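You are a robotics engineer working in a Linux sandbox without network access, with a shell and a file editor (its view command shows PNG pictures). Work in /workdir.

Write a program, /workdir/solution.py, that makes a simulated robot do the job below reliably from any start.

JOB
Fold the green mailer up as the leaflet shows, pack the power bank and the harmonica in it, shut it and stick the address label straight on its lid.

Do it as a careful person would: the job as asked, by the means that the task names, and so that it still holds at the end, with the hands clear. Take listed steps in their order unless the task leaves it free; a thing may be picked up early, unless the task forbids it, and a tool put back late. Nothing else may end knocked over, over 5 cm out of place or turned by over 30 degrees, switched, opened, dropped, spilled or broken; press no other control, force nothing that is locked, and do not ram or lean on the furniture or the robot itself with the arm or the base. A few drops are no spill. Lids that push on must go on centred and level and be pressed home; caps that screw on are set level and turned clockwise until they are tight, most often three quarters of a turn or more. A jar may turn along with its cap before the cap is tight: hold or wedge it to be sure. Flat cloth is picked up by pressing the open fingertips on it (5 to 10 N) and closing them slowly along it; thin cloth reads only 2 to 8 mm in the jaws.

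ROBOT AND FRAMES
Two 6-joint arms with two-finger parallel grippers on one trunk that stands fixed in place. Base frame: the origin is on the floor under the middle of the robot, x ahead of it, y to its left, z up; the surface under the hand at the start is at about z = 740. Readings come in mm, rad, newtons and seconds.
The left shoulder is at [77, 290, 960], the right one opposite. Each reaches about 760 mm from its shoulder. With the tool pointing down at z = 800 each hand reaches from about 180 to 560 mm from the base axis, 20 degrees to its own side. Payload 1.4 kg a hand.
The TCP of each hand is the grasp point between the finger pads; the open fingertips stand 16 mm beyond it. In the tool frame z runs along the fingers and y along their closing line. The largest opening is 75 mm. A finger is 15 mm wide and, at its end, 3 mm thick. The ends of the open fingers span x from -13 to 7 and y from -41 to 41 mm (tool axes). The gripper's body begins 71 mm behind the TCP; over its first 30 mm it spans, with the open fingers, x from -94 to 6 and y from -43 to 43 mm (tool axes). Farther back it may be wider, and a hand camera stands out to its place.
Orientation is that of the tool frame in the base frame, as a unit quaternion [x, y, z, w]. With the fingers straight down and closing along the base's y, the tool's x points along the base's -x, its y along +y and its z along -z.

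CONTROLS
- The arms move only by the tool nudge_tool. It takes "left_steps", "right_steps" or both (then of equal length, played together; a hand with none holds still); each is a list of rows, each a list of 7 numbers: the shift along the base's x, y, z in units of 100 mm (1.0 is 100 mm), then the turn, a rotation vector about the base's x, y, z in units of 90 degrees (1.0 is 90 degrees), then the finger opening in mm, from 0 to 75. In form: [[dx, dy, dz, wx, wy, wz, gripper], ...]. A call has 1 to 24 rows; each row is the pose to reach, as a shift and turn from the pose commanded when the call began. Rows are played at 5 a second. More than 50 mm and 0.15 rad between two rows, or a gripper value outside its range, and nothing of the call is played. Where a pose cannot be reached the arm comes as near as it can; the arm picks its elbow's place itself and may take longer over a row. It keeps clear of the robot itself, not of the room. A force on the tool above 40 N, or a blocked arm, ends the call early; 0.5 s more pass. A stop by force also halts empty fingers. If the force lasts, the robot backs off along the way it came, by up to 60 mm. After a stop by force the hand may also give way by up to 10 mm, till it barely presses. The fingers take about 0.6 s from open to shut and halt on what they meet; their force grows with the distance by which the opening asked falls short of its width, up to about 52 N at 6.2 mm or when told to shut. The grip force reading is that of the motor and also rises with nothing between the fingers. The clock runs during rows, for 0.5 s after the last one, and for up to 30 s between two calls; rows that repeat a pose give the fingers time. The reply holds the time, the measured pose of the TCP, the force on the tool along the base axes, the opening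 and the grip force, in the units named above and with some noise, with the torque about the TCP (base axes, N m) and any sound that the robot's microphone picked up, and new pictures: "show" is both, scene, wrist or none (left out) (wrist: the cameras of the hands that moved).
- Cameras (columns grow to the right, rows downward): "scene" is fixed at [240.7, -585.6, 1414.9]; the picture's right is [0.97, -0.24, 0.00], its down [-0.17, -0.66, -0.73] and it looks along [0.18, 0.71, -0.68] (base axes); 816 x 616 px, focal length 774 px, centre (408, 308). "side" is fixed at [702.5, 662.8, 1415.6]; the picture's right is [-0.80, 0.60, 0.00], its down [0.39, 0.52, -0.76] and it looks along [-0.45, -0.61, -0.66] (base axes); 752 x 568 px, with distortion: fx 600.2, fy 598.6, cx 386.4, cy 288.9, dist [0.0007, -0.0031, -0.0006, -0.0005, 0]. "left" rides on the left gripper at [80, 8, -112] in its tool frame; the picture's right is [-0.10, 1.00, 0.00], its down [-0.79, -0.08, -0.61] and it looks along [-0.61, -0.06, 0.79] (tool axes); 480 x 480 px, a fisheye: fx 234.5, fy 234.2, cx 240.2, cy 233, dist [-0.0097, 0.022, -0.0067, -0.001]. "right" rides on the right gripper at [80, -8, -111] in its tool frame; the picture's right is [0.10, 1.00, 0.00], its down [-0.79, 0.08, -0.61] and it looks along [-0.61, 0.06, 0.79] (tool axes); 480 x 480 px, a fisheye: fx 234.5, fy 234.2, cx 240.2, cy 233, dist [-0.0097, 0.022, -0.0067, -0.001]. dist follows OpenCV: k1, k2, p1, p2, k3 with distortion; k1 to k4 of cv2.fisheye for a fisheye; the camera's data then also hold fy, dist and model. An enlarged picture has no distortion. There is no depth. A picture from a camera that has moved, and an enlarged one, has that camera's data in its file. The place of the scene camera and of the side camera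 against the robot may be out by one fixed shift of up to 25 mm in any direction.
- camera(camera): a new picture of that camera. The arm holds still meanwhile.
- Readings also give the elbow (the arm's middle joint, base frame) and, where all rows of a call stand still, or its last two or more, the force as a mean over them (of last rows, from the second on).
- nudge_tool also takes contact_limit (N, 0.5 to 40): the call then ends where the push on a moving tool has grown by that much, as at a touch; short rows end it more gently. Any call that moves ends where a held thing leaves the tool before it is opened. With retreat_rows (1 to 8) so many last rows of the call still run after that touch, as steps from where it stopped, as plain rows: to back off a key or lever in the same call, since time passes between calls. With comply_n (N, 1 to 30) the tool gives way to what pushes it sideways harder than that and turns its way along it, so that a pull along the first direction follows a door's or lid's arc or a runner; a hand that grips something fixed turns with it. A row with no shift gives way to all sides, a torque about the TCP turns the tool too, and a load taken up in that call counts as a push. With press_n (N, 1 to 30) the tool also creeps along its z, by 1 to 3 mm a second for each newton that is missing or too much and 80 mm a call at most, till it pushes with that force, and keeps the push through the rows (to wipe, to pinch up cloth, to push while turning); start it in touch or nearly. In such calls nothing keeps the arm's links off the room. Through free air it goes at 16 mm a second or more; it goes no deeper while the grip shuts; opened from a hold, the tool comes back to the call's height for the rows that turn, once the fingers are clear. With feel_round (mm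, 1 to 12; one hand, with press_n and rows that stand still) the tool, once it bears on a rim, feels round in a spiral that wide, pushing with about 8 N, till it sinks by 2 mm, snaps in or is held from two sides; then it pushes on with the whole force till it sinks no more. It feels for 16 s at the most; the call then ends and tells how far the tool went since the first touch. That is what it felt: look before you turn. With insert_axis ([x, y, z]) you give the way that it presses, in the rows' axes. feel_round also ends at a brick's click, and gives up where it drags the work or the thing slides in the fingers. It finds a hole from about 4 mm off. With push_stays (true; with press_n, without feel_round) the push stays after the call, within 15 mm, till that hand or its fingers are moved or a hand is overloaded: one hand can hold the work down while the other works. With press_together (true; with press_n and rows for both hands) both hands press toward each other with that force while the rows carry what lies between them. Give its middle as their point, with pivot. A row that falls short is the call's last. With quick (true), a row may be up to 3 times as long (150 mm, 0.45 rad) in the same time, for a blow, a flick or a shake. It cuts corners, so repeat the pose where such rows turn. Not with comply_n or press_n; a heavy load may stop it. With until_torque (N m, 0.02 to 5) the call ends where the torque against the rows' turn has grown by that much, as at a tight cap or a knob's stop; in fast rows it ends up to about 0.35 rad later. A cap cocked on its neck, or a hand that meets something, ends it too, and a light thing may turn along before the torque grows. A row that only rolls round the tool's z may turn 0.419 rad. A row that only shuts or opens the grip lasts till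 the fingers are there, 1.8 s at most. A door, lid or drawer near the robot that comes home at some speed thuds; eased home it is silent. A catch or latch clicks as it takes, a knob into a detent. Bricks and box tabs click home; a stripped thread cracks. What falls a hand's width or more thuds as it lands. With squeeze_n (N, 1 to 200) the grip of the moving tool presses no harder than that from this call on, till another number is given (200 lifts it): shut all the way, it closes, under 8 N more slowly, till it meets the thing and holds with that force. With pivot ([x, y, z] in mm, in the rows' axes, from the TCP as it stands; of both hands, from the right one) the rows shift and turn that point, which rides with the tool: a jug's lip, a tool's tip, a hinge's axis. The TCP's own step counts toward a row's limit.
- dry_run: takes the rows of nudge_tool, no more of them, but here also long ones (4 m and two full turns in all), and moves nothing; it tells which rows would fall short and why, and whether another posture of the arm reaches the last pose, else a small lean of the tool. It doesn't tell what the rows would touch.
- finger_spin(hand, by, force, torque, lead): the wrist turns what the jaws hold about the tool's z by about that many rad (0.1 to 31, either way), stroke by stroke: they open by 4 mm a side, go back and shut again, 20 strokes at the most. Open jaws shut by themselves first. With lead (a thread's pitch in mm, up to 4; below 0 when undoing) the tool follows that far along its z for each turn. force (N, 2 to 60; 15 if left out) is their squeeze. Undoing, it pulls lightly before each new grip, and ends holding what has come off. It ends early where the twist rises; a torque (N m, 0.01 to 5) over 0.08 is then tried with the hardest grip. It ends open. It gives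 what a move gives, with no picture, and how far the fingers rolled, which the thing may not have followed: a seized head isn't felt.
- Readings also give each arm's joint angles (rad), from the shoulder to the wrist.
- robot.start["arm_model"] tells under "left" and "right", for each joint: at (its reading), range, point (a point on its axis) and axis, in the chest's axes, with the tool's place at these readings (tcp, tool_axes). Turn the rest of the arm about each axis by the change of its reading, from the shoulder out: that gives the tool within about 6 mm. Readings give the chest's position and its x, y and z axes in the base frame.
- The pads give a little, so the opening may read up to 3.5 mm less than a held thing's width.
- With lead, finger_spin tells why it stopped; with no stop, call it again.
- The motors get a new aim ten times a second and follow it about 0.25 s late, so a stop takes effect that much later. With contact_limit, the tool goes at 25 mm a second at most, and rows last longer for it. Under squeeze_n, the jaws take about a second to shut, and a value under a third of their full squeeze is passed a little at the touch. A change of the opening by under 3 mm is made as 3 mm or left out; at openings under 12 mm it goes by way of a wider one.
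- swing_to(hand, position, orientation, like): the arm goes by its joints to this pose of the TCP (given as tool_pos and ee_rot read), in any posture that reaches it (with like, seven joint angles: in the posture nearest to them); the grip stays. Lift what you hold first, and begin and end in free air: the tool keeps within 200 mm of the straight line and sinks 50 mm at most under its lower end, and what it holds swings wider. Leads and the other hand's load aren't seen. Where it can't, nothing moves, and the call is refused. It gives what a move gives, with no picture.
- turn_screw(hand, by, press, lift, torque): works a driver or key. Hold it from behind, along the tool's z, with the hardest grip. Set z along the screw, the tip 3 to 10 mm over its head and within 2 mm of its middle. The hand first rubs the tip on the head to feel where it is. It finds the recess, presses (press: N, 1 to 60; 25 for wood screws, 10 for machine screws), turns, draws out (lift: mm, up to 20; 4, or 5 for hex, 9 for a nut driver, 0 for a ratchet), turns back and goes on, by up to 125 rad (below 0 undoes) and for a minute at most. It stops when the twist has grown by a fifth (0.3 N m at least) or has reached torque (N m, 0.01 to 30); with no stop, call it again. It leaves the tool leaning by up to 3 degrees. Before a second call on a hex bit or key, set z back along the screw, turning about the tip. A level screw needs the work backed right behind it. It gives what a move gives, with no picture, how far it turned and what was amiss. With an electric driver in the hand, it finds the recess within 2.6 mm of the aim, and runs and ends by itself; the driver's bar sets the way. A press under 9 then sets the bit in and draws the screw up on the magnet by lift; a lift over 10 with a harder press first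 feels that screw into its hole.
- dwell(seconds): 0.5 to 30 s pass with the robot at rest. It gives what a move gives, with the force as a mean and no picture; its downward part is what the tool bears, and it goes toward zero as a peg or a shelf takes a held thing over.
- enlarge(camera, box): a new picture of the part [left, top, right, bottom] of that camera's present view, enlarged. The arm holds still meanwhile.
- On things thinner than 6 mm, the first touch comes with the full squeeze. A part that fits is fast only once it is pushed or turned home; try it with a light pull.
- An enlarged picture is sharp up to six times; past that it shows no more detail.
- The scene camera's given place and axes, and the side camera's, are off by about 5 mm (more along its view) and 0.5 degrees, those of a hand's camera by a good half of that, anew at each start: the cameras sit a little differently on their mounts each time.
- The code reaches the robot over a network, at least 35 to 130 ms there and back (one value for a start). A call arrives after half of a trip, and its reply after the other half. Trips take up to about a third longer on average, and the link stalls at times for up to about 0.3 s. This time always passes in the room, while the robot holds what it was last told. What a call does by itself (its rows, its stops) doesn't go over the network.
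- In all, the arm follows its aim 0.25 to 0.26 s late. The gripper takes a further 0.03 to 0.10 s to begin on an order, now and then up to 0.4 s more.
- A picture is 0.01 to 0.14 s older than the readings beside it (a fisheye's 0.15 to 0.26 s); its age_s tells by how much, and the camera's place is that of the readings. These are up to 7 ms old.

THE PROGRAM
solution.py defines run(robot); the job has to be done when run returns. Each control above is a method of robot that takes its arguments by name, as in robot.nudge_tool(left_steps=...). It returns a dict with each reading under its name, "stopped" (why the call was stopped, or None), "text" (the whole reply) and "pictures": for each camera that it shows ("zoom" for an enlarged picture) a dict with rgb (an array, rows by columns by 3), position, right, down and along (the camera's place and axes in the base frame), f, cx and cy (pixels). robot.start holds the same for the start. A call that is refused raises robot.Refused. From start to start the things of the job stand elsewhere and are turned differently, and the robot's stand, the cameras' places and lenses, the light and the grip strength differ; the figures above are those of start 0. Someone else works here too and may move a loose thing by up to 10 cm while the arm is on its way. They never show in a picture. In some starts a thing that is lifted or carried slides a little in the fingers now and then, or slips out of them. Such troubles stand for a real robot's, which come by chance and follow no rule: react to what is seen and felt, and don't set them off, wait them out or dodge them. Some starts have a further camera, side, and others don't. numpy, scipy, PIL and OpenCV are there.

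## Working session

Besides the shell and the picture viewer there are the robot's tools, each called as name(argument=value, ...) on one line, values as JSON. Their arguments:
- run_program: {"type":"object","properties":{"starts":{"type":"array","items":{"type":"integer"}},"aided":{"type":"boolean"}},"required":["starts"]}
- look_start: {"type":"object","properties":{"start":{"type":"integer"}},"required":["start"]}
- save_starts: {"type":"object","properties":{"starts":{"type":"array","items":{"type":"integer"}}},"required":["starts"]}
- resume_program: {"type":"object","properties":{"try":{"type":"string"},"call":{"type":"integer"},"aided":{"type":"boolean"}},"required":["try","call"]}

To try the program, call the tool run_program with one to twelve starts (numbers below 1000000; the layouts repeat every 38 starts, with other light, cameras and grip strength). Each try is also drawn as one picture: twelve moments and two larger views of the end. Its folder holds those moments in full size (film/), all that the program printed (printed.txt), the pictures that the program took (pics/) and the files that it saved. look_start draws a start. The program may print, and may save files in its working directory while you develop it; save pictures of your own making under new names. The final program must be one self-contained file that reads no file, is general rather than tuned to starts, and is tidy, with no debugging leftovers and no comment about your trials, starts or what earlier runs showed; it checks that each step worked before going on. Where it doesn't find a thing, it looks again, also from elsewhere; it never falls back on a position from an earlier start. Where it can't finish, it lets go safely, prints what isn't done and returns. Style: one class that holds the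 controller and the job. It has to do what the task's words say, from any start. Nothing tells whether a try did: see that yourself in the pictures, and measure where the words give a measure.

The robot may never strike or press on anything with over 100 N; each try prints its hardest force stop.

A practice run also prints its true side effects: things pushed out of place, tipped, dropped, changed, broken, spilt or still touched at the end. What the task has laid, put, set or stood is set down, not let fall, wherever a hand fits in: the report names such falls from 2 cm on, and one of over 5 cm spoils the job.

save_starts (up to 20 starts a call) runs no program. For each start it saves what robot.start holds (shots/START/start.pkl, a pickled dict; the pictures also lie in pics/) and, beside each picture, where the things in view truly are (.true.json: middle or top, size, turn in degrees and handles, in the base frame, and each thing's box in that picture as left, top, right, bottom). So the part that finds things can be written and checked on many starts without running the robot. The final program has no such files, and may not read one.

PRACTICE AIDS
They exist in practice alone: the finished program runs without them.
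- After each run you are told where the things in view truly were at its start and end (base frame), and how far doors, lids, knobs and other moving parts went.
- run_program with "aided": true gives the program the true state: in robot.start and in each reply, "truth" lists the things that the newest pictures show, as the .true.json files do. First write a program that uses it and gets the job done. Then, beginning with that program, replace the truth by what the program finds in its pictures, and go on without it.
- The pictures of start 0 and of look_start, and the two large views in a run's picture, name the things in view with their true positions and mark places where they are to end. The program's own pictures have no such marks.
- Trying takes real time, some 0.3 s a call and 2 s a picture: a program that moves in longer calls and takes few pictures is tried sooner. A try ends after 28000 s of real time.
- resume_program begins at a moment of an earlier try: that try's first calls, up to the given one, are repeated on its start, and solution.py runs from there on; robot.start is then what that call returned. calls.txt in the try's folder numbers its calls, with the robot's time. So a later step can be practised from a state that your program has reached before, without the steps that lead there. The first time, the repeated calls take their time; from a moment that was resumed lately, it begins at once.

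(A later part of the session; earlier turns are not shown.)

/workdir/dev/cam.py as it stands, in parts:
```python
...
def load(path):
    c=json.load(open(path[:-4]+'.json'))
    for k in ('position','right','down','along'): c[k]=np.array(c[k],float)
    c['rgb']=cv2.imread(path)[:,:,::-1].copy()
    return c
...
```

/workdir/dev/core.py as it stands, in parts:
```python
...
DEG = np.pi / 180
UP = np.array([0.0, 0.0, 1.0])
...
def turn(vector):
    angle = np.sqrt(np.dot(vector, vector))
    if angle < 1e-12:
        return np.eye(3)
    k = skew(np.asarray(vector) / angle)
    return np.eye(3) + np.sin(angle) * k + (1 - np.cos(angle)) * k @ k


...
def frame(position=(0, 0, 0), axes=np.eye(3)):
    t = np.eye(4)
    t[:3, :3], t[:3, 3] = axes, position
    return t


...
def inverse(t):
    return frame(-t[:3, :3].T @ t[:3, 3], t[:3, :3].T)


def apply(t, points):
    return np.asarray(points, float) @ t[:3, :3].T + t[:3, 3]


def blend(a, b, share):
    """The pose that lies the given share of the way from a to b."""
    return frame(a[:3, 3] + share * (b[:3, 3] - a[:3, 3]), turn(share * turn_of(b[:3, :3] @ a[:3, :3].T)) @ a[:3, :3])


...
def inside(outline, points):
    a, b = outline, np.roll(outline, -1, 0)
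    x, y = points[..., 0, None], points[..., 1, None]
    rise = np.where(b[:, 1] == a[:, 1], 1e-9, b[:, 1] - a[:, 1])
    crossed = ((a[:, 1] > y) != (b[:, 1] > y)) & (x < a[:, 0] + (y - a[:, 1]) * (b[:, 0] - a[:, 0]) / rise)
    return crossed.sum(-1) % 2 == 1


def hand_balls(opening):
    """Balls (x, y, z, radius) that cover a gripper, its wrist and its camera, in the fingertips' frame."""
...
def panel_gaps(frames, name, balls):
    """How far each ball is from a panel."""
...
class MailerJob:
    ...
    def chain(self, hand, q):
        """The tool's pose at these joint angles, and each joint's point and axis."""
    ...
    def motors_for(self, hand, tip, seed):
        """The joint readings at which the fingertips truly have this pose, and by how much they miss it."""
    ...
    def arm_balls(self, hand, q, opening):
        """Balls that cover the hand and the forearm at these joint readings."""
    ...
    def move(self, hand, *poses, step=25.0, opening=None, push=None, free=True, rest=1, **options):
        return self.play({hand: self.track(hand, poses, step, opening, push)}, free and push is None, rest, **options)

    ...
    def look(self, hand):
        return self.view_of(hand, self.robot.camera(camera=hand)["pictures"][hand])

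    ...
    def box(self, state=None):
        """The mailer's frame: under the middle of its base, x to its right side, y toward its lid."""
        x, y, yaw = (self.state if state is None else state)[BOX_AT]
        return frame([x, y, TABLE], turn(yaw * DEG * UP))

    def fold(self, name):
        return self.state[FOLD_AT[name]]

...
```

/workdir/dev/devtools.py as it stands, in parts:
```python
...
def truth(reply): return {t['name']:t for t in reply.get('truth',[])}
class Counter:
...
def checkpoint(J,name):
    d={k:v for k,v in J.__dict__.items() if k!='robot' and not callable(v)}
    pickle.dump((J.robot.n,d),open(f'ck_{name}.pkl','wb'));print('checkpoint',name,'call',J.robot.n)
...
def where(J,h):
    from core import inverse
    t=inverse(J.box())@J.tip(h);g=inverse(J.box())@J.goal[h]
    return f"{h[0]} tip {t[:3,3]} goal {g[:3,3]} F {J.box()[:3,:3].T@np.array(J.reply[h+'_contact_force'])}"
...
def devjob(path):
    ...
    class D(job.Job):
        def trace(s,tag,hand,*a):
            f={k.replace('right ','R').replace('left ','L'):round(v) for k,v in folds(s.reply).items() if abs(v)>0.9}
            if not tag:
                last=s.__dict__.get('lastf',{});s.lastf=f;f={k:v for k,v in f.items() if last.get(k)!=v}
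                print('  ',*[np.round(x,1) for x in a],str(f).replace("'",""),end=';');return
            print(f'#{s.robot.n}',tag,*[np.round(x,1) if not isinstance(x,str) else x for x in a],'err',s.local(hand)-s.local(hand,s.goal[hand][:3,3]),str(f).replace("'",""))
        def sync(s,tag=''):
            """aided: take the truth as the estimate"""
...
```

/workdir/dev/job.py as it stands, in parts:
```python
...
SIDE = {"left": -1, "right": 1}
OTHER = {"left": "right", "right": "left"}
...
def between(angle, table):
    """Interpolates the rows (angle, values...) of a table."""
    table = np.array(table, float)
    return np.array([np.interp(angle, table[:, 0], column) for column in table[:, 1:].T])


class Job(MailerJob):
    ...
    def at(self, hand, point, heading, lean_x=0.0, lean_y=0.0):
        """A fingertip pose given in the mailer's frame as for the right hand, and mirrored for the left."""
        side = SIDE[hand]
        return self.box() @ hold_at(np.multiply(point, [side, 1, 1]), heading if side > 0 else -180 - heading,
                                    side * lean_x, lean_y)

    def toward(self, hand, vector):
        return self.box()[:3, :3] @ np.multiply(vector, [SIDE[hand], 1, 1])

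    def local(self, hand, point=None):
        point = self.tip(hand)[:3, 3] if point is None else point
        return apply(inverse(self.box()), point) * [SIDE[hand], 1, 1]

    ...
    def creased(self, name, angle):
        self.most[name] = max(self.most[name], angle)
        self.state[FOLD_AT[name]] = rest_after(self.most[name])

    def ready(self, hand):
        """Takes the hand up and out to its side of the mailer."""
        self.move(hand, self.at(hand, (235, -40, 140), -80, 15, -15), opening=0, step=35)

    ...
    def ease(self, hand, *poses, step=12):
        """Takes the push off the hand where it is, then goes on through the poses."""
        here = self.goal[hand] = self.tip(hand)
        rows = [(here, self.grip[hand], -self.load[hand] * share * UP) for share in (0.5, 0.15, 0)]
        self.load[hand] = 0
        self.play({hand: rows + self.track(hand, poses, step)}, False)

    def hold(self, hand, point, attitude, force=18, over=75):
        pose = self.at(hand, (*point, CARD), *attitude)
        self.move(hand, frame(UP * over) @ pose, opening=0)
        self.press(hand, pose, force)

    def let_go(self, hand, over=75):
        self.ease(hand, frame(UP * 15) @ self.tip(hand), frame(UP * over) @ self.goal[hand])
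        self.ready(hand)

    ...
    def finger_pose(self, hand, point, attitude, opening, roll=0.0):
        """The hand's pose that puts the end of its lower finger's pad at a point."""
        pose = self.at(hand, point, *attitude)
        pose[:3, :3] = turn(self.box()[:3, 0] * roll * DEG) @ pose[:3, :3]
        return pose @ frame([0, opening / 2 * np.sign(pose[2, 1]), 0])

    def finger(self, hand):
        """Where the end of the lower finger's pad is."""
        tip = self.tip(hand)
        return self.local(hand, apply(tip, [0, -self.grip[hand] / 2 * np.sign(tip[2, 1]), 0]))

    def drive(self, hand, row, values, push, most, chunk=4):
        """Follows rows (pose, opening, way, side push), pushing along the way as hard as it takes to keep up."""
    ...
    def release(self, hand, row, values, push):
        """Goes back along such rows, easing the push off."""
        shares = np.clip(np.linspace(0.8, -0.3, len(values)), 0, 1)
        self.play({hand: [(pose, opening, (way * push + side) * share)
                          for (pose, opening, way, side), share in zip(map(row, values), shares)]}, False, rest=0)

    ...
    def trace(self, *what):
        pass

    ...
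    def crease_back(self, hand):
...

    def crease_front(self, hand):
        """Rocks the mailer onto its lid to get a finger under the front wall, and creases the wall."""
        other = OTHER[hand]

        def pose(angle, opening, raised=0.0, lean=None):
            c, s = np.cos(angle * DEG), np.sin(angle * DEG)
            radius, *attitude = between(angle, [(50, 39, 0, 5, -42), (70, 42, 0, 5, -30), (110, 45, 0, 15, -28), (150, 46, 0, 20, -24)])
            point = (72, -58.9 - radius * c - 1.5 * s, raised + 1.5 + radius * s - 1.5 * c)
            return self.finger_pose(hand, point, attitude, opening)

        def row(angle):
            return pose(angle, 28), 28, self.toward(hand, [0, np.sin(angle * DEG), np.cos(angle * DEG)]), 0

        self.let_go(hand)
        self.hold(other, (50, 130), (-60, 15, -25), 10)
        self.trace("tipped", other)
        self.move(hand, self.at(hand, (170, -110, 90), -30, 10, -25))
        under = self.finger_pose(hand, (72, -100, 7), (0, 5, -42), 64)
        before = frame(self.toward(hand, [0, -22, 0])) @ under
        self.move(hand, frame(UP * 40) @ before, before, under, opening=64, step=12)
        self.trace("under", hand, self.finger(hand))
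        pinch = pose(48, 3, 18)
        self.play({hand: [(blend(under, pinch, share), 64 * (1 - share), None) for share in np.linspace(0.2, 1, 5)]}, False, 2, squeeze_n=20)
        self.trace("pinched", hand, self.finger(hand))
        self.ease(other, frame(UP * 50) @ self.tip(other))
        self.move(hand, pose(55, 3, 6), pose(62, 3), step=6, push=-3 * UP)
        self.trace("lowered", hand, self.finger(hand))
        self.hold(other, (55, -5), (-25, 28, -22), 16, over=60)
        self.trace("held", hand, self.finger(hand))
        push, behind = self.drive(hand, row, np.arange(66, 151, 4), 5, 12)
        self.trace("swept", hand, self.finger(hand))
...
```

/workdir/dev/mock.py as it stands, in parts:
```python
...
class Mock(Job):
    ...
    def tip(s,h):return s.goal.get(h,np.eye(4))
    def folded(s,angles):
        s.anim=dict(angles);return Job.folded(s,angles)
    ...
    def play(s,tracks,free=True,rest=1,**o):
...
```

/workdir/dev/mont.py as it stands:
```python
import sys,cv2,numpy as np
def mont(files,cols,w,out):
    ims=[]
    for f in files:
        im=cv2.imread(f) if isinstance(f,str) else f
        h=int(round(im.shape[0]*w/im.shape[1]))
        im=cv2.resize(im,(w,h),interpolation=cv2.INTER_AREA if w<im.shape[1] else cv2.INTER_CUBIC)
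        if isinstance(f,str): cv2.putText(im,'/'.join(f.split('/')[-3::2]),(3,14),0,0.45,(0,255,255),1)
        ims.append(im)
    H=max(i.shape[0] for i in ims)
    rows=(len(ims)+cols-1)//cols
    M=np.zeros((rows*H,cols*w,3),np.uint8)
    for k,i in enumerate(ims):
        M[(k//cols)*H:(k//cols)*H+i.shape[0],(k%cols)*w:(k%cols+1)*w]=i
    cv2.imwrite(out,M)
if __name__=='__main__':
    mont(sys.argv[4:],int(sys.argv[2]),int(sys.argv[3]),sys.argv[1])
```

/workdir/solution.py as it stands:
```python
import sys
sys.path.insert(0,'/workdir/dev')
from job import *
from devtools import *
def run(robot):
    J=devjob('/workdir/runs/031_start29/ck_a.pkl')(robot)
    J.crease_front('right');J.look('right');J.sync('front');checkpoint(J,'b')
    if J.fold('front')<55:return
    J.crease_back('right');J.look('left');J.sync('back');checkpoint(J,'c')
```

resume_program(try="runs/031_start29", call=76, aided=true)

```text
start 29: the program ran to its end; ended at 195 s after 26 calls; force stops 0; side effects: none; picture: runs/035_start29/film.png
truly, at the start (base frame, mm): green mailer middle [404.0, -6.0, 741.0], turned -78.0 degrees; power bank middle [446.0, 327.0, 749.0], turned -57.0 degrees; green mailer inside top [408.0, -6.0, 743.0], turned -78.0 degrees; harmonica middle [325.0, 286.0, 749.0], turned -133.0 degrees; address label middle [359.0, -351.0, 815.0], turned -85.0 degrees; green mailer right front ear middle [345.0, -148.0, 741.0], turned to -0.0 degrees (shut 90.0, open 0.0); green mailer left inner wall middle [364.0, 186.0, 741.0], turned to 0.0 degrees (shut 90.0, open 0.0); green mailer left wall top middle [370.0, 155.0, 741.0], turned to 0.0 degrees (shut 90.0, open 0.0); green mailer front wall middle [318.0, -24.0, 741.0], turned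 to 0.0 degrees (shut 90.0, open 0.0); green mailer left outer wall middle [377.0, 123.0, 741.0], turned to -0.0 degrees (shut 90.0, open 0.0); green mailer right outer wall middle [431.0, -136.0, 741.0], turned to -0.0 degrees (shut 90.0, open 0.0); green mailer right wall top middle [438.0, -168.0, 741.0], turned to 0.0 degrees (shut 90.0, open 0.0); green mailer left back ear middle [463.0, 135.0, 741.0], turned to 0.0 degrees (shut 90.0, open 0.0); green mailer right inner wall middle [445.0, -199.0, 741.0], turned to 0.0 degrees (shut 90.0, open 0.0); green mailer left front ear middle [293.0, 99.0, 741.0], turned to -0.0 degrees (shut 90.0, open 0.0); green mailer right back ear middle [515.0, -112.0, 741.0], turned to 0.0 degrees (shut 90.0, open 0.0)
truly, at the end (base frame, mm): green mailer middle [435.0, -7.0, 742.0], turned -82.0 degrees; power bank middle [446.0, 327.0, 749.0], turned -57.0 degrees; green mailer inside top [439.0, -6.0, 744.0], turned -82.0 degrees; harmonica middle [325.0, 286.0, 749.0], turned -133.0 degrees; address label middle [359.0, -351.0, 815.0], turned -85.0 degrees; green mailer left front ear middle [334.0, 107.0, 754.0], turned to 0.0 degrees (shut 90.0, open 0.0); green mailer left outer wall middle [417.0, 125.0, 742.0], turned to 0.4 degrees (shut 90.0, open 0.0); green mailer front wall middle [350.0, -18.0, 754.0], turned to 22.7 degrees (shut 90.0, open 0.0); green mailer left wall top middle [412.0, 157.0, 743.0], turned to 0.1 degrees (shut 90.0, open 0.0); green mailer left back ear middle [502.0, 128.0, 755.0], turned to 19.3 degrees (shut 90.0, open 0.0); green mailer left inner wall middle [408.0, 188.0, 743.0], turned to -0.0 degrees (shut 90.0, open 0.0); label feeder middle [400.0, -347.0, 777.0], turned -85.0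 degrees; green mailer back wall middle [522.0, 5.0, 747.0], turned to 11.1 degrees (shut 90.0, open 0.0); green mailer right front ear middle [368.0, -143.0, 754.0], turned to 0.0 degrees (shut 90.0, open 0.0); green mailer right inner wall middle [461.0, -202.0, 742.0], turned to -0.0 degrees (shut 90.0, open 0.0); green mailer right wall top middle [457.0, -170.0, 742.0], turned to 0.0 degrees (shut 90.0, open 0.0)
truly, parts that move: green mailer right front ear turns from 90 (shut) to 0 (open) degrees: -0 at the start, -0 to -0 on the way, 0 at the end; green mailer left inner wall turns from 90 (shut) to 0 (open) degrees: 0 at the start, 0 to 0 on the way, -0 at the end; green mailer left wall top turns from 90 (shut) to 0 (open) degrees: 0 at the start, 0 to 0.1 on the way, 0.1 at the end; green mailer front wall turns from 90 (shut) to 0 (open) degrees: 0 at the start, 0 to 49.3 on the way, 22.7 at the end; green mailer left outer wall turns from 90 (shut) to 0 (open) degrees: -0 at the start, -0 to 1.1 on the way, 0.4 at the end; green mailer right outer wall turns from 90 (shut) to 0 (open) degrees: -0 at the start, -0 to 1.9 on the way, 0.1 at the end; green mailer right wall top turns from 90 (shut) to 0 (open) degrees: 0 at the start, 0 to 0.1 on the way, 0 at the end; green mailer left back ear turns from 90 (shut) to 0 (open) degrees: 0 at the start, 0 to 19.5 on the way, 19.3 at the end
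#81 tipped err [ 1.3 -2.4  2.2] {back: 10, Lback ear: 19, front: 10}
#83 under [ 67.0 -97.7   8.1] err [-5.0  2.1  1.3] {back: 10, Lback ear: 19}
#84 pinched [ 74.6 -87.1  46.6] err [ 2.5 -2.1 -1.9] {back: 15, Lback ear: 19}
#86 lowered [ 77.3 -76.1  39.3] err [5.2 2.0 1.7] {Lback ear: 19, front: 24, back: 12, Router: 2}
#92 held [ 74.4 -78.1  32.8] err [ 2.3  0.0 -4.8] {front: 49, Lback ear: 19, back: 11}
   82 -3.7 5 {front: 49, Lback ear: 19, back: 11};   102 -15.7 4.3 {front: 23};   118 -3.1 1.5 {};   134 -1.7 1.0 {};   150 -0.7 0.6 {};#97 swept [ 73.5 -19.1  25.4] err [ 1.4  0.7 -0.4] {front: 23, Lback ear: 19, back: 11}
front #102 [435.0, -7.0, 742.0] -82.0 1 {'front': 22.7, 'Lback ear': 19.3, 'back': 11.1}
checkpoint b call 102
```

```bash
cd /workdir; cat runs/035_start29/calls.txt | tail -27 | cut -c1-110; ls runs/035_start29/film; python3 - <<'E'
import pickle
st=pickle.load(open('/workdir/shots/29/start.pkl','rb'))
for k in('scene','side'):print(k,{a:b for a,b in st['pictures'][k].items() if a!='rgb'})
E
```

```text
76 140.8 s nudge_tool
77 144.0 s nudge_tool
78 147.2 s nudge_tool
79 150.2 s nudge_tool
80 152.0 s nudge_tool
81 154.0 s nudge_tool
82 156.6 s nudge_tool
83 160.4 s nudge_tool
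84 162.4 s nudge_tool
85 165.0 s nudge_tool
86 166.6 s nudge_tool
87 168.8 s nudge_tool
88 170.3 s nudge_tool
89 171.3 s nudge_tool
90 172.3 s nudge_tool
91 173.3 s nudge_tool
92 175.5 s nudge_tool
93 177.2 s nudge_tool
94 178.8 s nudge_tool
95 180.4 s nudge_tool
96 181.8 s nudge_tool
97 183.2 s nudge_tool
98 185.6 s nudge_tool
99 187.9 s nudge_tool
100 191.5 s nudge_tool
101 194.5 s nudge_tool
102 194.6 s camera
00_138s.png
01_147s.png
02_147s.png
03_157s.png
04_157s.png
05_165s.png
06_165s.png
07_175s.png
08_175s.png
09_186s.png
10_186s.png
11_195s.png
scene {'position': array([-151.5,  897.8, 1609.6]), 'right': array([-0.8052, -0.593 ,  0.    ]), 'down': array([-0.3412,  0.4634, -0.8178]), 'along': array([ 0.485 , -0.6585, -0.5754]), 'f': 846.2, 'cx': 408.0, 'cy': 308.0, 'age_s': 0.038}
side {'position': array([-538.7, 1544.8, 2100.8]), 'right': array([-0.8296, -0.5584,  0.    ]), 'down': array([-0.3309,  0.4916, -0.8055]), 'along': array([ 0.4498, -0.6682, -0.5926]), 'f': 773.1, 'cx': 386.4, 'cy': 288.9, 'fy': 771.0, 'dist': array([ 0.0007, -0.0031, -0.0006, -0.0005,  0.    ]), 'model': 'radial', 'age_s': 0.037}
```

```bash
cd /workdir; python3 - <<'E'
s=open('dev/devtools.py').read()
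s=s.replace("""            if not tag:
""","""            b=truth(s.reply).get('green mailer')
            if b:
                d=job.apply(job.inverse(s.box()),b['centre']);d=(round(d[0]),round(d[1]),round(b['yaw']-s.state[58]),round(b['tilt']))
                if max(map(abs,d))>1:f['box']=d
            if tag in s.__dict__.get('shots',()):s.robot.enlarge(camera=hand,box=[90,130,390,430])
            if not tag:
""")
s=s.replace("""str(f).replace("'","")""","""str(f).replace("'","").replace(' ','')""")
open('dev/devtools.py','w').write(s)
s=open('dev/job.py').read()
s=s.replace("False, 2, squeeze_n=20)","False, 2)").replace("(50, 39, 0, 5, -42), (70, 42, 0, 5, -30)","(50, 35, 0, 5, -42), (70, 37, 0, 5, -30)").replace("(72, -100, 7)","(72, -97, 7)")
open('dev/job.py','w').write(s)
E
sed -i "s/    J.crease_front('right')/    J.shots=('under','pinched','lowered','held');J.crease_front('right')/" solution.py
```

```text
(no output)
```

resume_program(try="runs/031_start29", call=76, aided=true)

```text
start 29: the program ran to its end; ended at 198 s after 33 calls; force stops 0; side effects: none; picture: runs/036_start29/film.png
truly, at the start (base frame, mm): green mailer middle [404.0, -6.0, 741.0], turned -78.0 degrees; power bank middle [446.0, 327.0, 749.0], turned -57.0 degrees; green mailer inside top [408.0, -6.0, 743.0], turned -78.0 degrees; harmonica middle [325.0, 286.0, 749.0], turned -133.0 degrees; address label middle [359.0, -351.0, 815.0], turned -85.0 degrees; green mailer right front ear middle [345.0, -148.0, 741.0], turned to -0.0 degrees (shut 90.0, open 0.0); green mailer left inner wall middle [364.0, 186.0, 741.0], turned to 0.0 degrees (shut 90.0, open 0.0); green mailer left wall top middle [370.0, 155.0, 741.0], turned to 0.0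 degrees (shut 90.0, open 0.0); green mailer front wall middle [318.0, -24.0, 741.0], turned to 0.0 degrees (shut 90.0, open 0.0); green mailer left outer wall middle [377.0, 123.0, 741.0], turned to -0.0 degrees (shut 90.0, open 0.0); green mailer right outer wall middle [431.0, -136.0, 741.0], turned to -0.0 degrees (shut 90.0, open 0.0); green mailer right wall top middle [438.0, -168.0, 741.0], turned to 0.0 degrees (shut 90.0, open 0.0); green mailer left back ear middle [463.0, 135.0, 741.0], turned to 0.0 degrees (shut 90.0, open 0.0); green mailer right inner wall middle [445.0, -199.0, 741.0], turned to 0.0 degrees (shut 90.0, open 0.0); green mailer left front ear middle [293.0, 99.0, 741.0], turned to -0.0 degrees (shut 90.0, open 0.0); green mailer right back ear middle [515.0, -112.0, 741.0], turned to 0.0 degrees (shut 90.0, open 0.0)
truly, at the end (base frame, mm): green mailer middle [424.0, -13.0, 753.0], turned -79.0 degrees; power bank middle [446.0, 327.0, 749.0], turned -57.0 degrees; green mailer inside top [428.0, -12.0, 754.0], turned -79.0 degrees; harmonica middle [325.0, 286.0, 749.0], turned -133.0 degrees; address label middle [359.0, -351.0, 815.0], turned -85.0 degrees; green mailer left front ear middle [325.0, 96.0, 785.0], turned to -0.1 degrees (shut 90.0, open 0.0); green mailer left outer wall middle [399.0, 117.0, 753.0], turned to 0.5 degrees (shut 90.0, open 0.0); green mailer front wall middle [349.0, -28.0, 785.0], turned to 37.5 degrees (shut 90.0, open 0.0); green mailer left wall top middle [393.0, 149.0, 753.0], turned to 0.1 degrees (shut 90.0, open 0.0); green mailer left back ear middle [484.0, 126.0, 750.0], turned to 19.4 degrees (shut 90.0, open 0.0); green mailer right front ear middle [374.0, -151.0, 785.0], turned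 to 0.0 degrees (shut 90.0, open 0.0); green mailer left inner wall middle [386.0, 180.0, 754.0], turned to -0.0 degrees (shut 90.0, open 0.0); green mailer back wall middle [510.0, 4.0, 742.0], turned to 10.9 degrees (shut 90.0, open 0.0); label feeder middle [400.0, -347.0, 777.0], turned -85.0 degrees; green mailer right inner wall middle [462.0, -206.0, 753.0], turned to -0.0 degrees (shut 90.0, open 0.0); green mailer right wall top middle [456.0, -175.0, 753.0], turned to 0.0 degrees (shut 90.0, open 0.0)
truly, parts that move: green mailer right front ear turns from 90 (shut) to 0 (open) degrees: -0 at the start, -0 to -0 on the way, 0 at the end; green mailer left inner wall turns from 90 (shut) to 0 (open) degrees: 0 at the start, 0 to 0 on the way, -0 at the end; green mailer left wall top turns from 90 (shut) to 0 (open) degrees: 0 at the start, 0 to 0.1 on the way, 0.1 at the end; green mailer front wall turns from 90 (shut) to 0 (open) degrees: 0 at the start, 0 to 69.2 on the way, 37.5 at the end; green mailer left outer wall turns from 90 (shut) to 0 (open) degrees: -0 at the start, -0 to 1.6 on the way, 0.5 at the end; green mailer right outer wall turns from 90 (shut) to 0 (open) degrees: -0 at the start, -0 to 1.1 on the way, 0.1 at the end; green mailer right wall top turns from 90 (shut) to 0 (open) degrees: 0 at the start, 0 to 0.1 on the way, 0 at the end; green mailer left back ear turns from 90 (shut) to 0 (open) degrees: 0 at the start, 0 to 19.5 on the way, 19.4 at the end
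#84 tipped err [ 1.6 -3.0  2.3] {back:10,Lbackear:19,front:10,box:(0,1,0,11)}
#87 under [ 68.3 -93.9   6.9] err [-3.7  3.0  0.0] {back:10,Lbackear:19,box:(0,1,0,11)}
#89 pinched [ 73.3 -71.6  55.4] err [ 1.3 10.7  9.9] {back:18,front:20,lid:2,Lbackear:19,box:(0,4,0,20)}
#92 lowered [ 75.8 -76.1  33.4] err [ 3.7 -0.1 -0.2] {front:39,Lbackear:19,back:12,Router:1,box:(4,1,-1,8)}
#99 held [ 75.2 -80.3  24.2] err [ 3.1 -4.3 -9.4] {front:56,Lbackear:19,back:11,box:(7,-1,-2,0)}
   82 -2.1 5 {front:62,Lbackear:19,back:11,box:(11,11,4,0)};   102 4.1 4.6 {front:65,box:(11,15,6,0)};   118 3.2 5.4 {front:69,box:(11,18,8,0)};   134 0.5 5.9 {box:(11,19,8,0)};   150 -4.7 6.0 {front:68};#104 swept [ 80.9 -40.3   9.5] err [  8.6 -20.2 -17.1] {front:68,Lbackear:19,back:11,box:(11,19,8,0)}
front #109 [424.0, -13.0, 753.0] -79.0 11 {'front': 37.5, 'Lback ear': 19.4, 'back': 10.9}
checkpoint b call 109
```

```bash
cd /workdir; python3 dev/mont.py view/a.png 2 500 runs/036_start29/pics/*zoom.png
```

```text
(no output)
```

View /workdir/view/a.png

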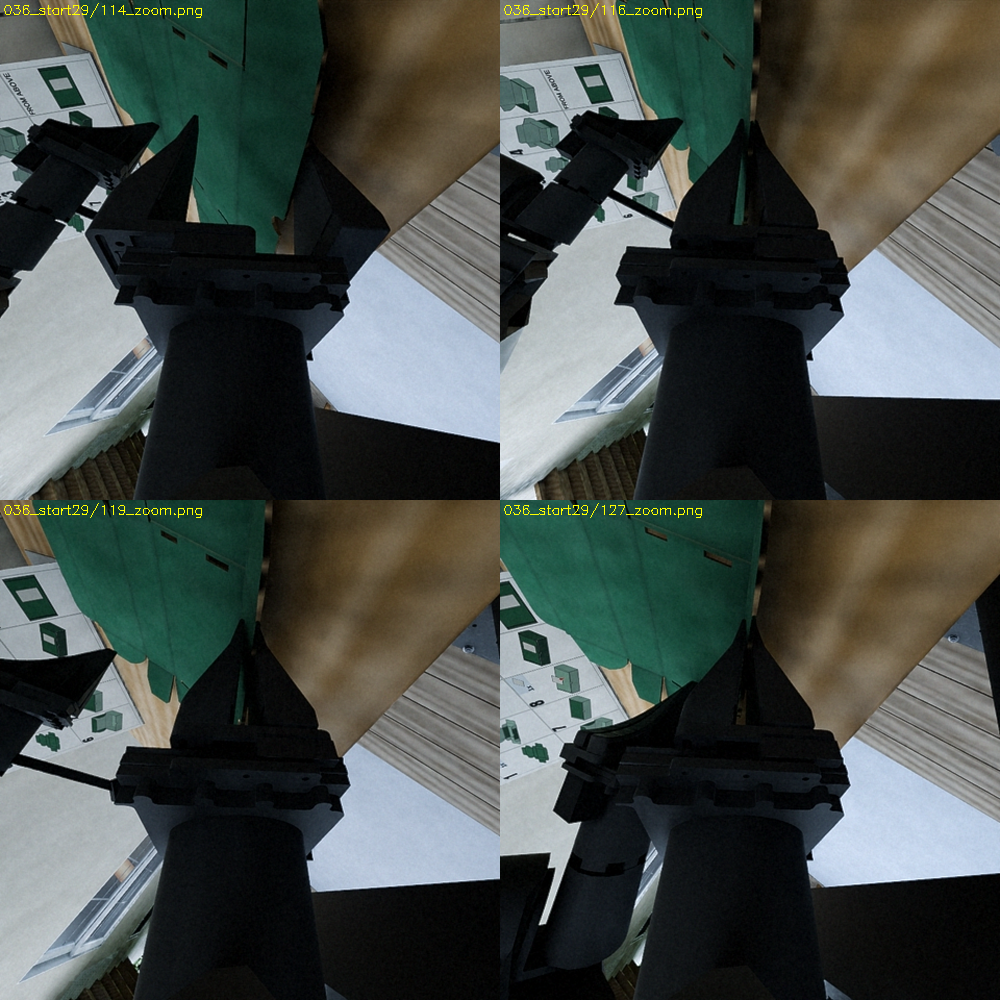

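```bash
cd /workdir; python3 - <<'E'
s=open('dev/job.py').read()
a=s.index('    def crease_front(')
s=s[:a]+'''    def start_front(self, hand):
        """Rocks the mailer onto its lid, takes the raised front wall between the fingers and turns it up."""
        other = OTHER[hand]

        def pose(angle, raised=0.0):
            c, s = np.cos(angle * DEG), np.sin(angle * DEG)
            return self.at(hand, (72, -58.9 - 28 * c, raised + 1.5 + 28 * s), 0) @ frame(axes=turn([(90 - angle) * DEG * -SIDE[hand], 0, 0]))

        self.let_go(hand)
        self.hold(other, (50, 130), (-60, 15, -25), 10)
        self.trace("tipped", other)
        self.move(hand, self.at(hand, (170, -110, 90), -30, 10, -25))
        under = self.finger_pose(hand, (72, -97, 7), (0, 0, -42), 64)
        before = frame(self.toward(hand, [0, -22, 0])) @ under
        self.move(hand, frame(UP * 40) @ before, before, under, opening=64, step=12)
        self.trace("under", hand, self.finger(hand))
        pinch = self.at(hand, (72, -80, 50), 0, 0, -42)
        self.play({hand: [(blend(under, pinch, share), 64 * (1 - share), None) for share in np.linspace(0.2, 1, 5)]}, False, 2)
        self.trace("pinched", hand, self.finger(hand))
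        self.ease(other, frame(UP * 50) @ self.tip(other))
        self.ready(other)
        self.move(hand, *[pose(angle, max(0, 75 - angle)) for angle in range(55, 116, 10)], step=8, push=-4 * UP)
        self.trace("turned", hand, self.finger(hand))
        self.creased("front", 105)
        self.move(hand, *[pose(angle) for angle in range(105, 59, -15)], step=10, free=False)
        self.move(hand, pose(60), opening=20, rest=2)
        self.move(hand, pose(60) @ frame([0, 0, -40]), frame(UP * 40) @ pose(60) @ frame([0, 0, -40]), step=12)

    def crease_front(self, hand):
        other = OTHER[hand]

        def row(angle):
            c, s = np.cos(angle * DEG), np.sin(angle * DEG)
            attitude = between(angle, [(45, 0, 8, -40), (90, 0, 20, -32), (150, 0, 24, -22)])
            pose = self.at(hand, (62, -58.9 - 49 * c - 4 * s, 1.5 + 49 * s - 4 * c), *attitude)
            return pose, 0, self.toward(hand, [0, s, c]), 0

        self.hold(other, (45, 12), (-25, 28, -18), 21, over=70)
        self.trace("held", other)
        first = self.fold("front") - 22
        self.move(hand, frame(self.toward(hand, [0, -18, 50])) @ row(first)[0], opening=0)
        self.move(hand, frame(self.toward(hand, [0, -18, 0])) @ row(first)[0], row(first)[0], step=10)
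        push, behind = self.drive(hand, row, np.arange(first + 4, 151, 4), 0.5, 11)
        self.trace("swept", hand, self.finger(hand))
        self.creased("front", 145)
        self.release(hand, row, np.arange(140, 60, -9), push)
        self.move(hand, frame(UP * 60) @ self.goal[hand], step=15)
        self.ready(hand)
        self.ease(other, frame(UP * 15) @ self.tip(other), frame(UP * 70) @ self.tip(other))
'''
s=s.replace("""return self.at(hand, (72, -58.9 - 28 * c, raised + 1.5 + 28 * s), 0) @ frame(axes=turn([(90 - angle) * DEG * -SIDE[hand], 0, 0]))""","""return self.at(hand, (72, -58.9 - 28 * c, raised + 1.5 + 28 * s), 0, 0, angle - 90)""")
open('dev/job.py','w').write(s)
E
cat > dev/m1.py <<'E'
from mock import *
for x in(403,):
    print(x);J=Mock(x);J.creased('back',32);J.start_front('right');J.crease_front('right')
E
cd dev; python3 m1.py; cd ..
cat > solution.py <<'E'
import sys
sys.path.insert(0,'/workdir/dev')
from job import *
from devtools import *
def run(robot):
    J=devjob('/workdir/runs/031_start29/ck_a.pkl')(robot)
    J.start_front('right');J.look('right');J.sync('front');checkpoint(J,'a2')
    J.crease_front('right');J.look('right');J.sync('front');checkpoint(J,'b')
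    if J.fold('front')<55:return
    J.crease_back('right');J.look('left');J.sync('back');checkpoint(J,'c')
E
```

```text
403
  start_front:229 r:platform -17 [72,-95,28]
  start_front:239 r:front -4 ([-27,4,-28],[72,-73,26])
  crease_front:252/hold:73 offset -23 ('l',[45,12,3])
  crease_front:255 r:platform -6 [62,-120,75]
  crease_front:256 r:platform -28 [62,-120,25]
  crease_front:257/drive:127 arms 1 [62,-28,40]
  crease_front:257/drive:127 arms -8 [62,-19,30]
```

resume_program(try="runs/031_start29", call=76, aided=true)

```text
start 29: the program ran to its end; ended at 282 s after 75 calls; force stops 0; side effects: none; picture: runs/037_start29/film.png
truly, at the start (base frame, mm): green mailer middle [404.0, -6.0, 741.0], turned -78.0 degrees; power bank middle [446.0, 327.0, 749.0], turned -57.0 degrees; green mailer inside top [408.0, -6.0, 743.0], turned -78.0 degrees; harmonica middle [325.0, 286.0, 749.0], turned -133.0 degrees; address label middle [359.0, -351.0, 815.0], turned -85.0 degrees; green mailer right front ear middle [345.0, -148.0, 741.0], turned to -0.0 degrees (shut 90.0, open 0.0); green mailer left inner wall middle [364.0, 186.0, 741.0], turned to 0.0 degrees (shut 90.0, open 0.0); green mailer left wall top middle [370.0, 155.0, 741.0], turned to 0.0 degrees (shut 90.0, open 0.0); green mailer front wall middle [318.0, -24.0, 741.0], turned to 0.0 degrees (shut 90.0, open 0.0); green mailer left outer wall middle [377.0, 123.0, 741.0], turned to -0.0 degrees (shut 90.0, open 0.0); green mailer right outer wall middle [431.0, -136.0, 741.0], turned to -0.0 degrees (shut 90.0, open 0.0); green mailer right wall top middle [438.0, -168.0, 741.0], turned to 0.0 degrees (shut 90.0, open 0.0); green mailer left back ear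 middle [463.0, 135.0, 741.0], turned to 0.0 degrees (shut 90.0, open 0.0); green mailer right inner wall middle [445.0, -199.0, 741.0], turned to 0.0 degrees (shut 90.0, open 0.0); green mailer left front ear middle [293.0, 99.0, 741.0], turned to -0.0 degrees (shut 90.0, open 0.0); green mailer right back ear middle [515.0, -112.0, 741.0], turned to 0.0 degrees (shut 90.0, open 0.0)
truly, at the end (base frame, mm): green mailer middle [389.0, -7.0, 742.0], turned -87.0 degrees; power bank middle [446.0, 327.0, 749.0], turned -57.0 degrees; green mailer inside top [393.0, -7.0, 743.0], turned -87.0 degrees; harmonica middle [325.0, 286.0, 749.0], turned -133.0 degrees; address label middle [359.0, -351.0, 815.0], turned -85.0 degrees; label feeder middle [400.0, -347.0, 777.0], turned -85.0 degrees; green mailer right inner wall middle [401.0, -204.0, 742.0], turned to 0.0 degrees (shut 90.0, open 0.0); green mailer left inner wall middle [378.0, 189.0, 741.0], turned to 0.3 degrees (shut 90.0, open 0.0); green mailer right front ear middle [331.0, -137.0, 768.0], turned to -4.2 degrees (shut 90.0, open 0.0); green mailer right lid wing middle [463.0, -114.0, 858.0], turned to 24.6 degrees (shut 90.0, open 0.0); green mailer left lid wing middle [459.0, 110.0, 857.0], turned to 0.2 degrees (shut 90.0, open 0.0); green mailer left front ear middle [316.0, 115.0, 768.0], turned to -4.2 degrees (shut 90.0, open 0.0); green mailer right wall top middle [399.0, -172.0, 742.0], turned to 0.4 degrees (shut 90.0, open 0.0); green mailer left wall top middle [380.0, 157.0, 742.0], turned to -0.3 degrees (shut 90.0, open 0.0); green mailer right outer wall middle [397.0, -140.0, 742.0], turned to 0.0 degrees (shut 90.0, open 0.0); green mailer left outer wall middle [381.0, 125.0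, 742.0], turned to 0.0 degrees (shut 90.0, open 0.0)
truly, parts that move: green mailer right front ear turns from 90 (shut) to 0 (open) degrees: -0 at the start, -17.6 to -0 on the way, -4.2 at the end; green mailer left inner wall turns from 90 (shut) to 0 (open) degrees: 0 at the start, 0 to 4.1 on the way, 0.3 at the end; green mailer left wall top turns from 90 (shut) to 0 (open) degrees: 0 at the start, -0.3 to 4.7 on the way, -0.3 at the end; green mailer front wall turns from 90 (shut) to 0 (open) degrees: 0 at the start, 0 to 142.8 on the way, 80.4 at the end; green mailer left outer wall turns from 90 (shut) to 0 (open) degrees: -0 at the start, -7.1 to 3.8 on the way, 0 at the end; green mailer right outer wall turns from 90 (shut) to 0 (open) degrees: -0 at the start, -0 to 1.4 on the way, 0 at the end; green mailer right wall top turns from 90 (shut) to 0 (open) degrees: 0 at the start, 0 to 0.4 on the way, 0.4 at the end; green mailer left back ear turns from 90 (shut) to 0 (open) degrees: 0 at the start, -18.6 to 19.5 on the way, -2.4 at the end
2] err [-3.5  2.0  1.4] {back:10,Lbackear:19,box:(0,1,0,11)}
#84 pinched [ 71.8 -69.8  57.7] err [-0.2 10.2  7.7] {back:19,front:19,lid:2,Lbackear:19,box:(0,4,0,21)}
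#87 turned [ 68.8 -36.3  20.6] err [-3.2 10.7 -6.3] {front:112,back:12,box:(-3,15,1,0)}
front #91 [396.0, -8.0, 753.0] -88.0 11 {'front': 53.9, 'back': 11.0}
checkpoint a2 call 91
#95 held err [ 7.4 -8.8 -5.4] {front:54,back:11,Lbackear:19}
NOTE 190.2 ["right hand out of reach, approached as far as the arm can: row 5 (row 5: the arm would meet the robot's body; short by 4.0 mm and 0.0 rad)"]
   51.9 -0.6 0.5 {front:56,back:11,Lbackear:19};   67.9 4.7 0.4 {front:64};   83.9 3.6 1.2 {front:80};   99.9 2.0 1.9 {front:98};   115.9 0.8 2.2 {front:115};   131.9 4.5 2.4 {front:126};   147.9 7.2 3.2 {Rfrontear:-4,front:137,Lfrontear:-4};   147.9 4.2 4.5 {Rfrontear:-11,front:141,Lfrontear:-11};   147.9 3.3 5.3 {Rfrontear:-16,front:142,Lfrontear:-16};   147.9 3.1 5.8 {Rfrontear:-17,Lfrontear:-17};   147.9 2.9 6.4 {Rfrontear:-18,front:143,Lfrontear:-18};#108 swept [ 64.7 -28.0  28.9] err [ 2.7 -8.5 -2.0] {Rfrontear:-18,front:143,Lfrontear:-18,back:11,Lbackear:19}
front #113 [396.0, -7.0, 753.0] -88.0 11 {'front': 80.5, 'Lfront ear': -4.3, 'Lback ear': 19.3, 'back': 11.0, 'Rfront ear': -4.3}
checkpoint b call 113
   20.4 9.0 2 {Rwing:18,back:18,front:80,Lfrontear:-4,lid:1,box:(-1,1,3,0)};   41.8 7.3 3.6 {Rwing:51,back:32,lid:6};   58.9 5.0 4.9 {Rwing:45,back:52,lid:8};   76.0 -2.7 5.8 {Rwing:25,back:80,lid:5,tuck:-2,box:(-2,1,4,0)};#126 half err [3.2 1.7 4.6] {Rwing:25,Lfrontear:-4,Lbackear:19,back:33,front:80,box:(-2,1,4,0)}
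   40.8 2.6 1 {Rwing:30,Ltop:2,Louter:4,back:42,tuck:-1,box:(-2,1,4,6)};   61.8 0.1 1.5 {Linner:3,Rwing:36,Ltop:4,lid:1,back:51,box:(-4,1,4,10)};   82.8 7.7 1.5 {Linner:4,Ltop:5,Rwing:30,back:73,box:(-5,1,4,13)};   99.6 -4.1 2.9 {Rwing:25,Ltop:2,Louter:-3,Lbackear:18,lid:5,back:104,tuck:-1,box:(-1,0,3,1)};   116.4 6.8 2.1 {Linner:2,Ltop:3,Louter:-7,Lbackear:19,back:114,Router:1,Rfrontear:-4,box:(-1,0,3,2)};   133.2 0.7 3.4 {Rbackear:-1,Louter:-2,Lbackear:2,back:135,lid:3,box:(-1,0,3,0)};   150.0 13.0 3.5 {Rbackear:-3,Lbackear:-2,back:137,lid:2};   150.0 10.1 5.8 {Rbackear:-6,Lbackear:-5,back:140};   150.0 7.8 7.7 {Rbackear:-9,Lbackear:-9,back:141};   150.0 4.9 9.0 {Rbackear:-13,Lbackear:-14,back:144};   150.0 2.9 9.9 {Rbackear:-18,Lbackear:-19,back:145};back #151 [389.0, -7.0, 742.0] -87.0 0 {'Rfront ear': -4.2, 'Rwing': 24.6, 'Lfront ear': -4.2, 'front': 80.2}
checkpoint c call 151
```

```bash
cd /workdir
cat > dev/opt.py <<'E'
"""offline: best attitudes along a path. stations: list of (label, point(box,right-hand), folds, opening, offset_y, touched panel names)"""
from mock import *
import itertools
def score(J,hand,st,att,others,seed,xs,detail=False):
    label,point,folds_,op,offy,touch=st[:6]
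    res={}
    for n,x in enumerate(xs):
        J.state[56]=x
        pose=Job.at(J,hand,point,*att)
        if offy is not None: pose=offy(pose)
        if n==0:
            fr=Job.folded(J,folds_);b=BALLS.setdefault(op,hand_balls(op)).copy();d=-b[:,2].copy();b[:,:3]=apply(pose,b[:,:3])
            res['table']=(b[d>12,2]-b[d>12,3]).min()-TABLE
            for name in NAMES:
                m=d>(15 if name in touch else 10)
                c=apply(fr[name],[*PANELS[name][3].mean(0),0])
                m&=np.linalg.norm(b[:,:3]-c,axis=1)<150
                if m.any():
                    g=panel_gaps(fr,name,b[m])
                    if name in touch:g=g+np.maximum(0,60-d[m])*0.2
                    res[name]=g.min()
                    if res[name]<-6 and not detail:return res[name]-20,None
        q,miss=J.motors_for(hand,pose,seed)
        lim=J.model[hand]['range'];m=np.minimum(q-lim[:,0],lim[:,1]-q)/DEG
        res['J']=min(res.get('J',99),m.min()-3 if miss<1 else -5-miss)
        t,p,a=J.chain(hand,q);res['stretch']=min(res.get('stretch',99),(535-np.linalg.norm(p[3]-p[1]))/2)
        b=J.arm_balls(hand,q,op);near=b[b[:,2]-b[:,3]<905]
        res['plat']=min(res.get('plat',99),(near[:,0]-near[:,3]).min()-160+10)
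        if n==0:
            for name in ('lid','tuck'):res['arm'+name]=panel_gaps(fr,name,b[-9:]).min()
            for o in others:res['other']=min(res.get('other',99),(np.linalg.norm(b[::3,None,:3]-o[None,::3,:3],axis=2)-b[::3,None,3]-o[None,::3,3]).min()-20)
    v=np.array(list(res.values()));k=min(res,key=res.get)
    return min(v.min(),14),k
BALLS={}
def best(hand,stations,H=range(-170,61,20),LX=range(-36,61,12),LY=range(-48,49,12),others=(),xs=(390,425),turn_cost=0.04,J=None,prefer=None):
    J=J or Mock(xs[0]);seed=J.joints[hand]
    A=np.array([a for a in itertools.product(H,LX,LY) if np.hypot(a[1],a[2])<=66],float)
    S=np.array([[score(J,hand,st,a,others,seed,xs)[0] for a in A] for st in stations])
    C=-S+np.maximum(0,6-S)**2*0.3+0.02*np.hypot(A[:,1],A[:,2])
    if prefer:C=C+np.array([[prefer(st,a) for a in A] for st in stations])
    D=((A[:,None]-A[None])*[0.6,1,1])**2;D=turn_cost*D.sum(2)/10
    acc=C[0];back=[]
    for c in C[1:]:
        t=acc[:,None]+D;back.append(t.argmin(0));acc=t.min(0)+c
    i=[acc.argmin()]
    for b in back[::-1]:i.append(b[i[-1]])
    for st,k in zip(stations,i[::-1]):
        v,w=score(J,hand,st,A[k],others,seed,xs,True);print('  ',st[0],np.round(st[1]).astype(int).tolist(),A[k].astype(int).tolist(),round(v,1),w)
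    return A[i[::-1]]
def loc(J,folds_,name,p,hand='right'):
    return J.local(hand,apply(Job.folded(J,folds_)[name],p))
def balls_at(J,hand,point,att,op=0):
    q,_=J.motors_for(hand,Job.at(J,hand,point,*att),J.joints[hand]);return J.arm_balls(hand,q,op)
E
cat > dev/o1.py <<'E'
from opt import *
import sys
J=Mock(390)
base={'front':82,'back':82,'right wing':25,'left wing':25}
w=sys.argv[1];sy=1 if w=='back' else -1;name=f'right {w} ear'
if w=='front':base['right back ear']=92
st=[]
for a in(-20,10,40,70,100,125,150,168):
    f={**base,name:a};st.append((a,loc(J,f,name,[140,sy*71,-5]),f,0,None,[name]))
print(w);best('right',st,J=J)
E
cd dev; time (python3 o1.py back > /tmp/a.txt & python3 o1.py front > /tmp/b.txt; wait); cat /tmp/a.txt /tmp/b.txt
```

```text
back
   -20 [136, 79, 11] [-170, 12, -48] 13.3 right back ear
   10 [140, 59, 14] [-170, 12, -48] 9.2 right back ear
   40 [134, 39, 17] [-150, 36, -48] 6.1 right back ear
   70 [118, 25, 18] [-110, 48, -36] 13.9 right back ear
   100 [98, 21, 19] [-110, 36, -48] 14 right front ear
   125 [81, 25, 18] [-90, 24, -48] 14 table
   150 [68, 36, 17] [-110, 12, -48] 13.1 right wing
   168 [62, 47, 15] [-110, 0, -48] 11.9 back
front
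   -20 [136, -79, 11] [-130, 48, -24] 4.8 table
   10 [140, -59, 14] [-150, 36, -24] 10.3 right front ear
   40 [134, -39, 17] [-150, 36, -24] 14 right outer
   70 [118, -25, 18] [-150, 36, -12] 14 right outer
   100 [98, -21, 19] [-150, 36, 0] 14 right outer
   125 [81, -25, 18] [-150, 36, 0] 14 base
   150 [68, -36, 17] [-150, 36, 0] 12.5 right front ear
   168 [62, -47, 15] [-150, 36, 12] 9.0 right back ear
real	0m47.466s
user	1m22.713s
sys	0m0.459s
```

```bash
cd /workdir/dev; python3 - <<'E'
s=open('opt.py').read()
s=s.replace("""                    if name in touch:g=g+np.maximum(0,60-d[m])*0.2
""","""                    if name in touch:g=g+np.maximum(0,50-d[m])*0.2
                    inv=inverse(fr[name]);side=np.sign(BALLS[op][m,1]);o=apply(inv@pose,np.c_[0*side,side*op/2,0*side-2]);e=apply(inv,b[m,:3])
                    sh=o[:,2]/np.where(o[:,2]==e[:,2],1e-9,o[:,2]-e[:,2]);ok=(sh>0)&(sh<1)&(d[m]<71)
                    if ok.any() and inside(PANELS[name][3],(o+sh[:,None]*(e-o))[ok,:2]).any():g=g*0-10
""")
open('opt.py','w').write(s)
E
(python3 o1.py back > /tmp/a.txt & python3 o1.py front > /tmp/b.txt; wait); cat /tmp/a.txt /tmp/b.txt
```

```text
back
   -20 [136, 79, 11] [-30, 12, 12] -25.5 J
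   10 [140, 59, 14] [-70, 36, 12] 4.9 right back ear
   40 [134, 39, 17] [-90, 48, 12] 14.0 right back ear
   70 [118, 25, 18] [-110, 48, 0] 14 table
   100 [98, 21, 19] [-110, 48, -24] 13.9 right wing
   125 [81, 25, 18] [-110, 36, -48] 13.2 right wing
   150 [68, 36, 17] [-110, 12, -48] 13.1 right wing
   168 [62, 47, 15] [-110, 0, -48] 11.9 back
front
   -20 [136, -79, 11] [-150, -24, -36] 3.6 right front ear
   10 [140, -59, 14] [-150, -12, -48] 12.3 right front ear
   40 [134, -39, 17] [-150, 12, -36] 12.3 right front ear
   70 [118, -25, 18] [-150, 36, -24] 14 right front ear
   100 [98, -21, 19] [-150, 36, -12] 14 right front ear
   125 [81, -25, 18] [-170, 36, 0] 14 right front ear
   150 [68, -36, 17] [-170, 36, 12] 12.4 base
   168 [62, -47, 15] [-150, 36, 12] 9.0 right back ear
```

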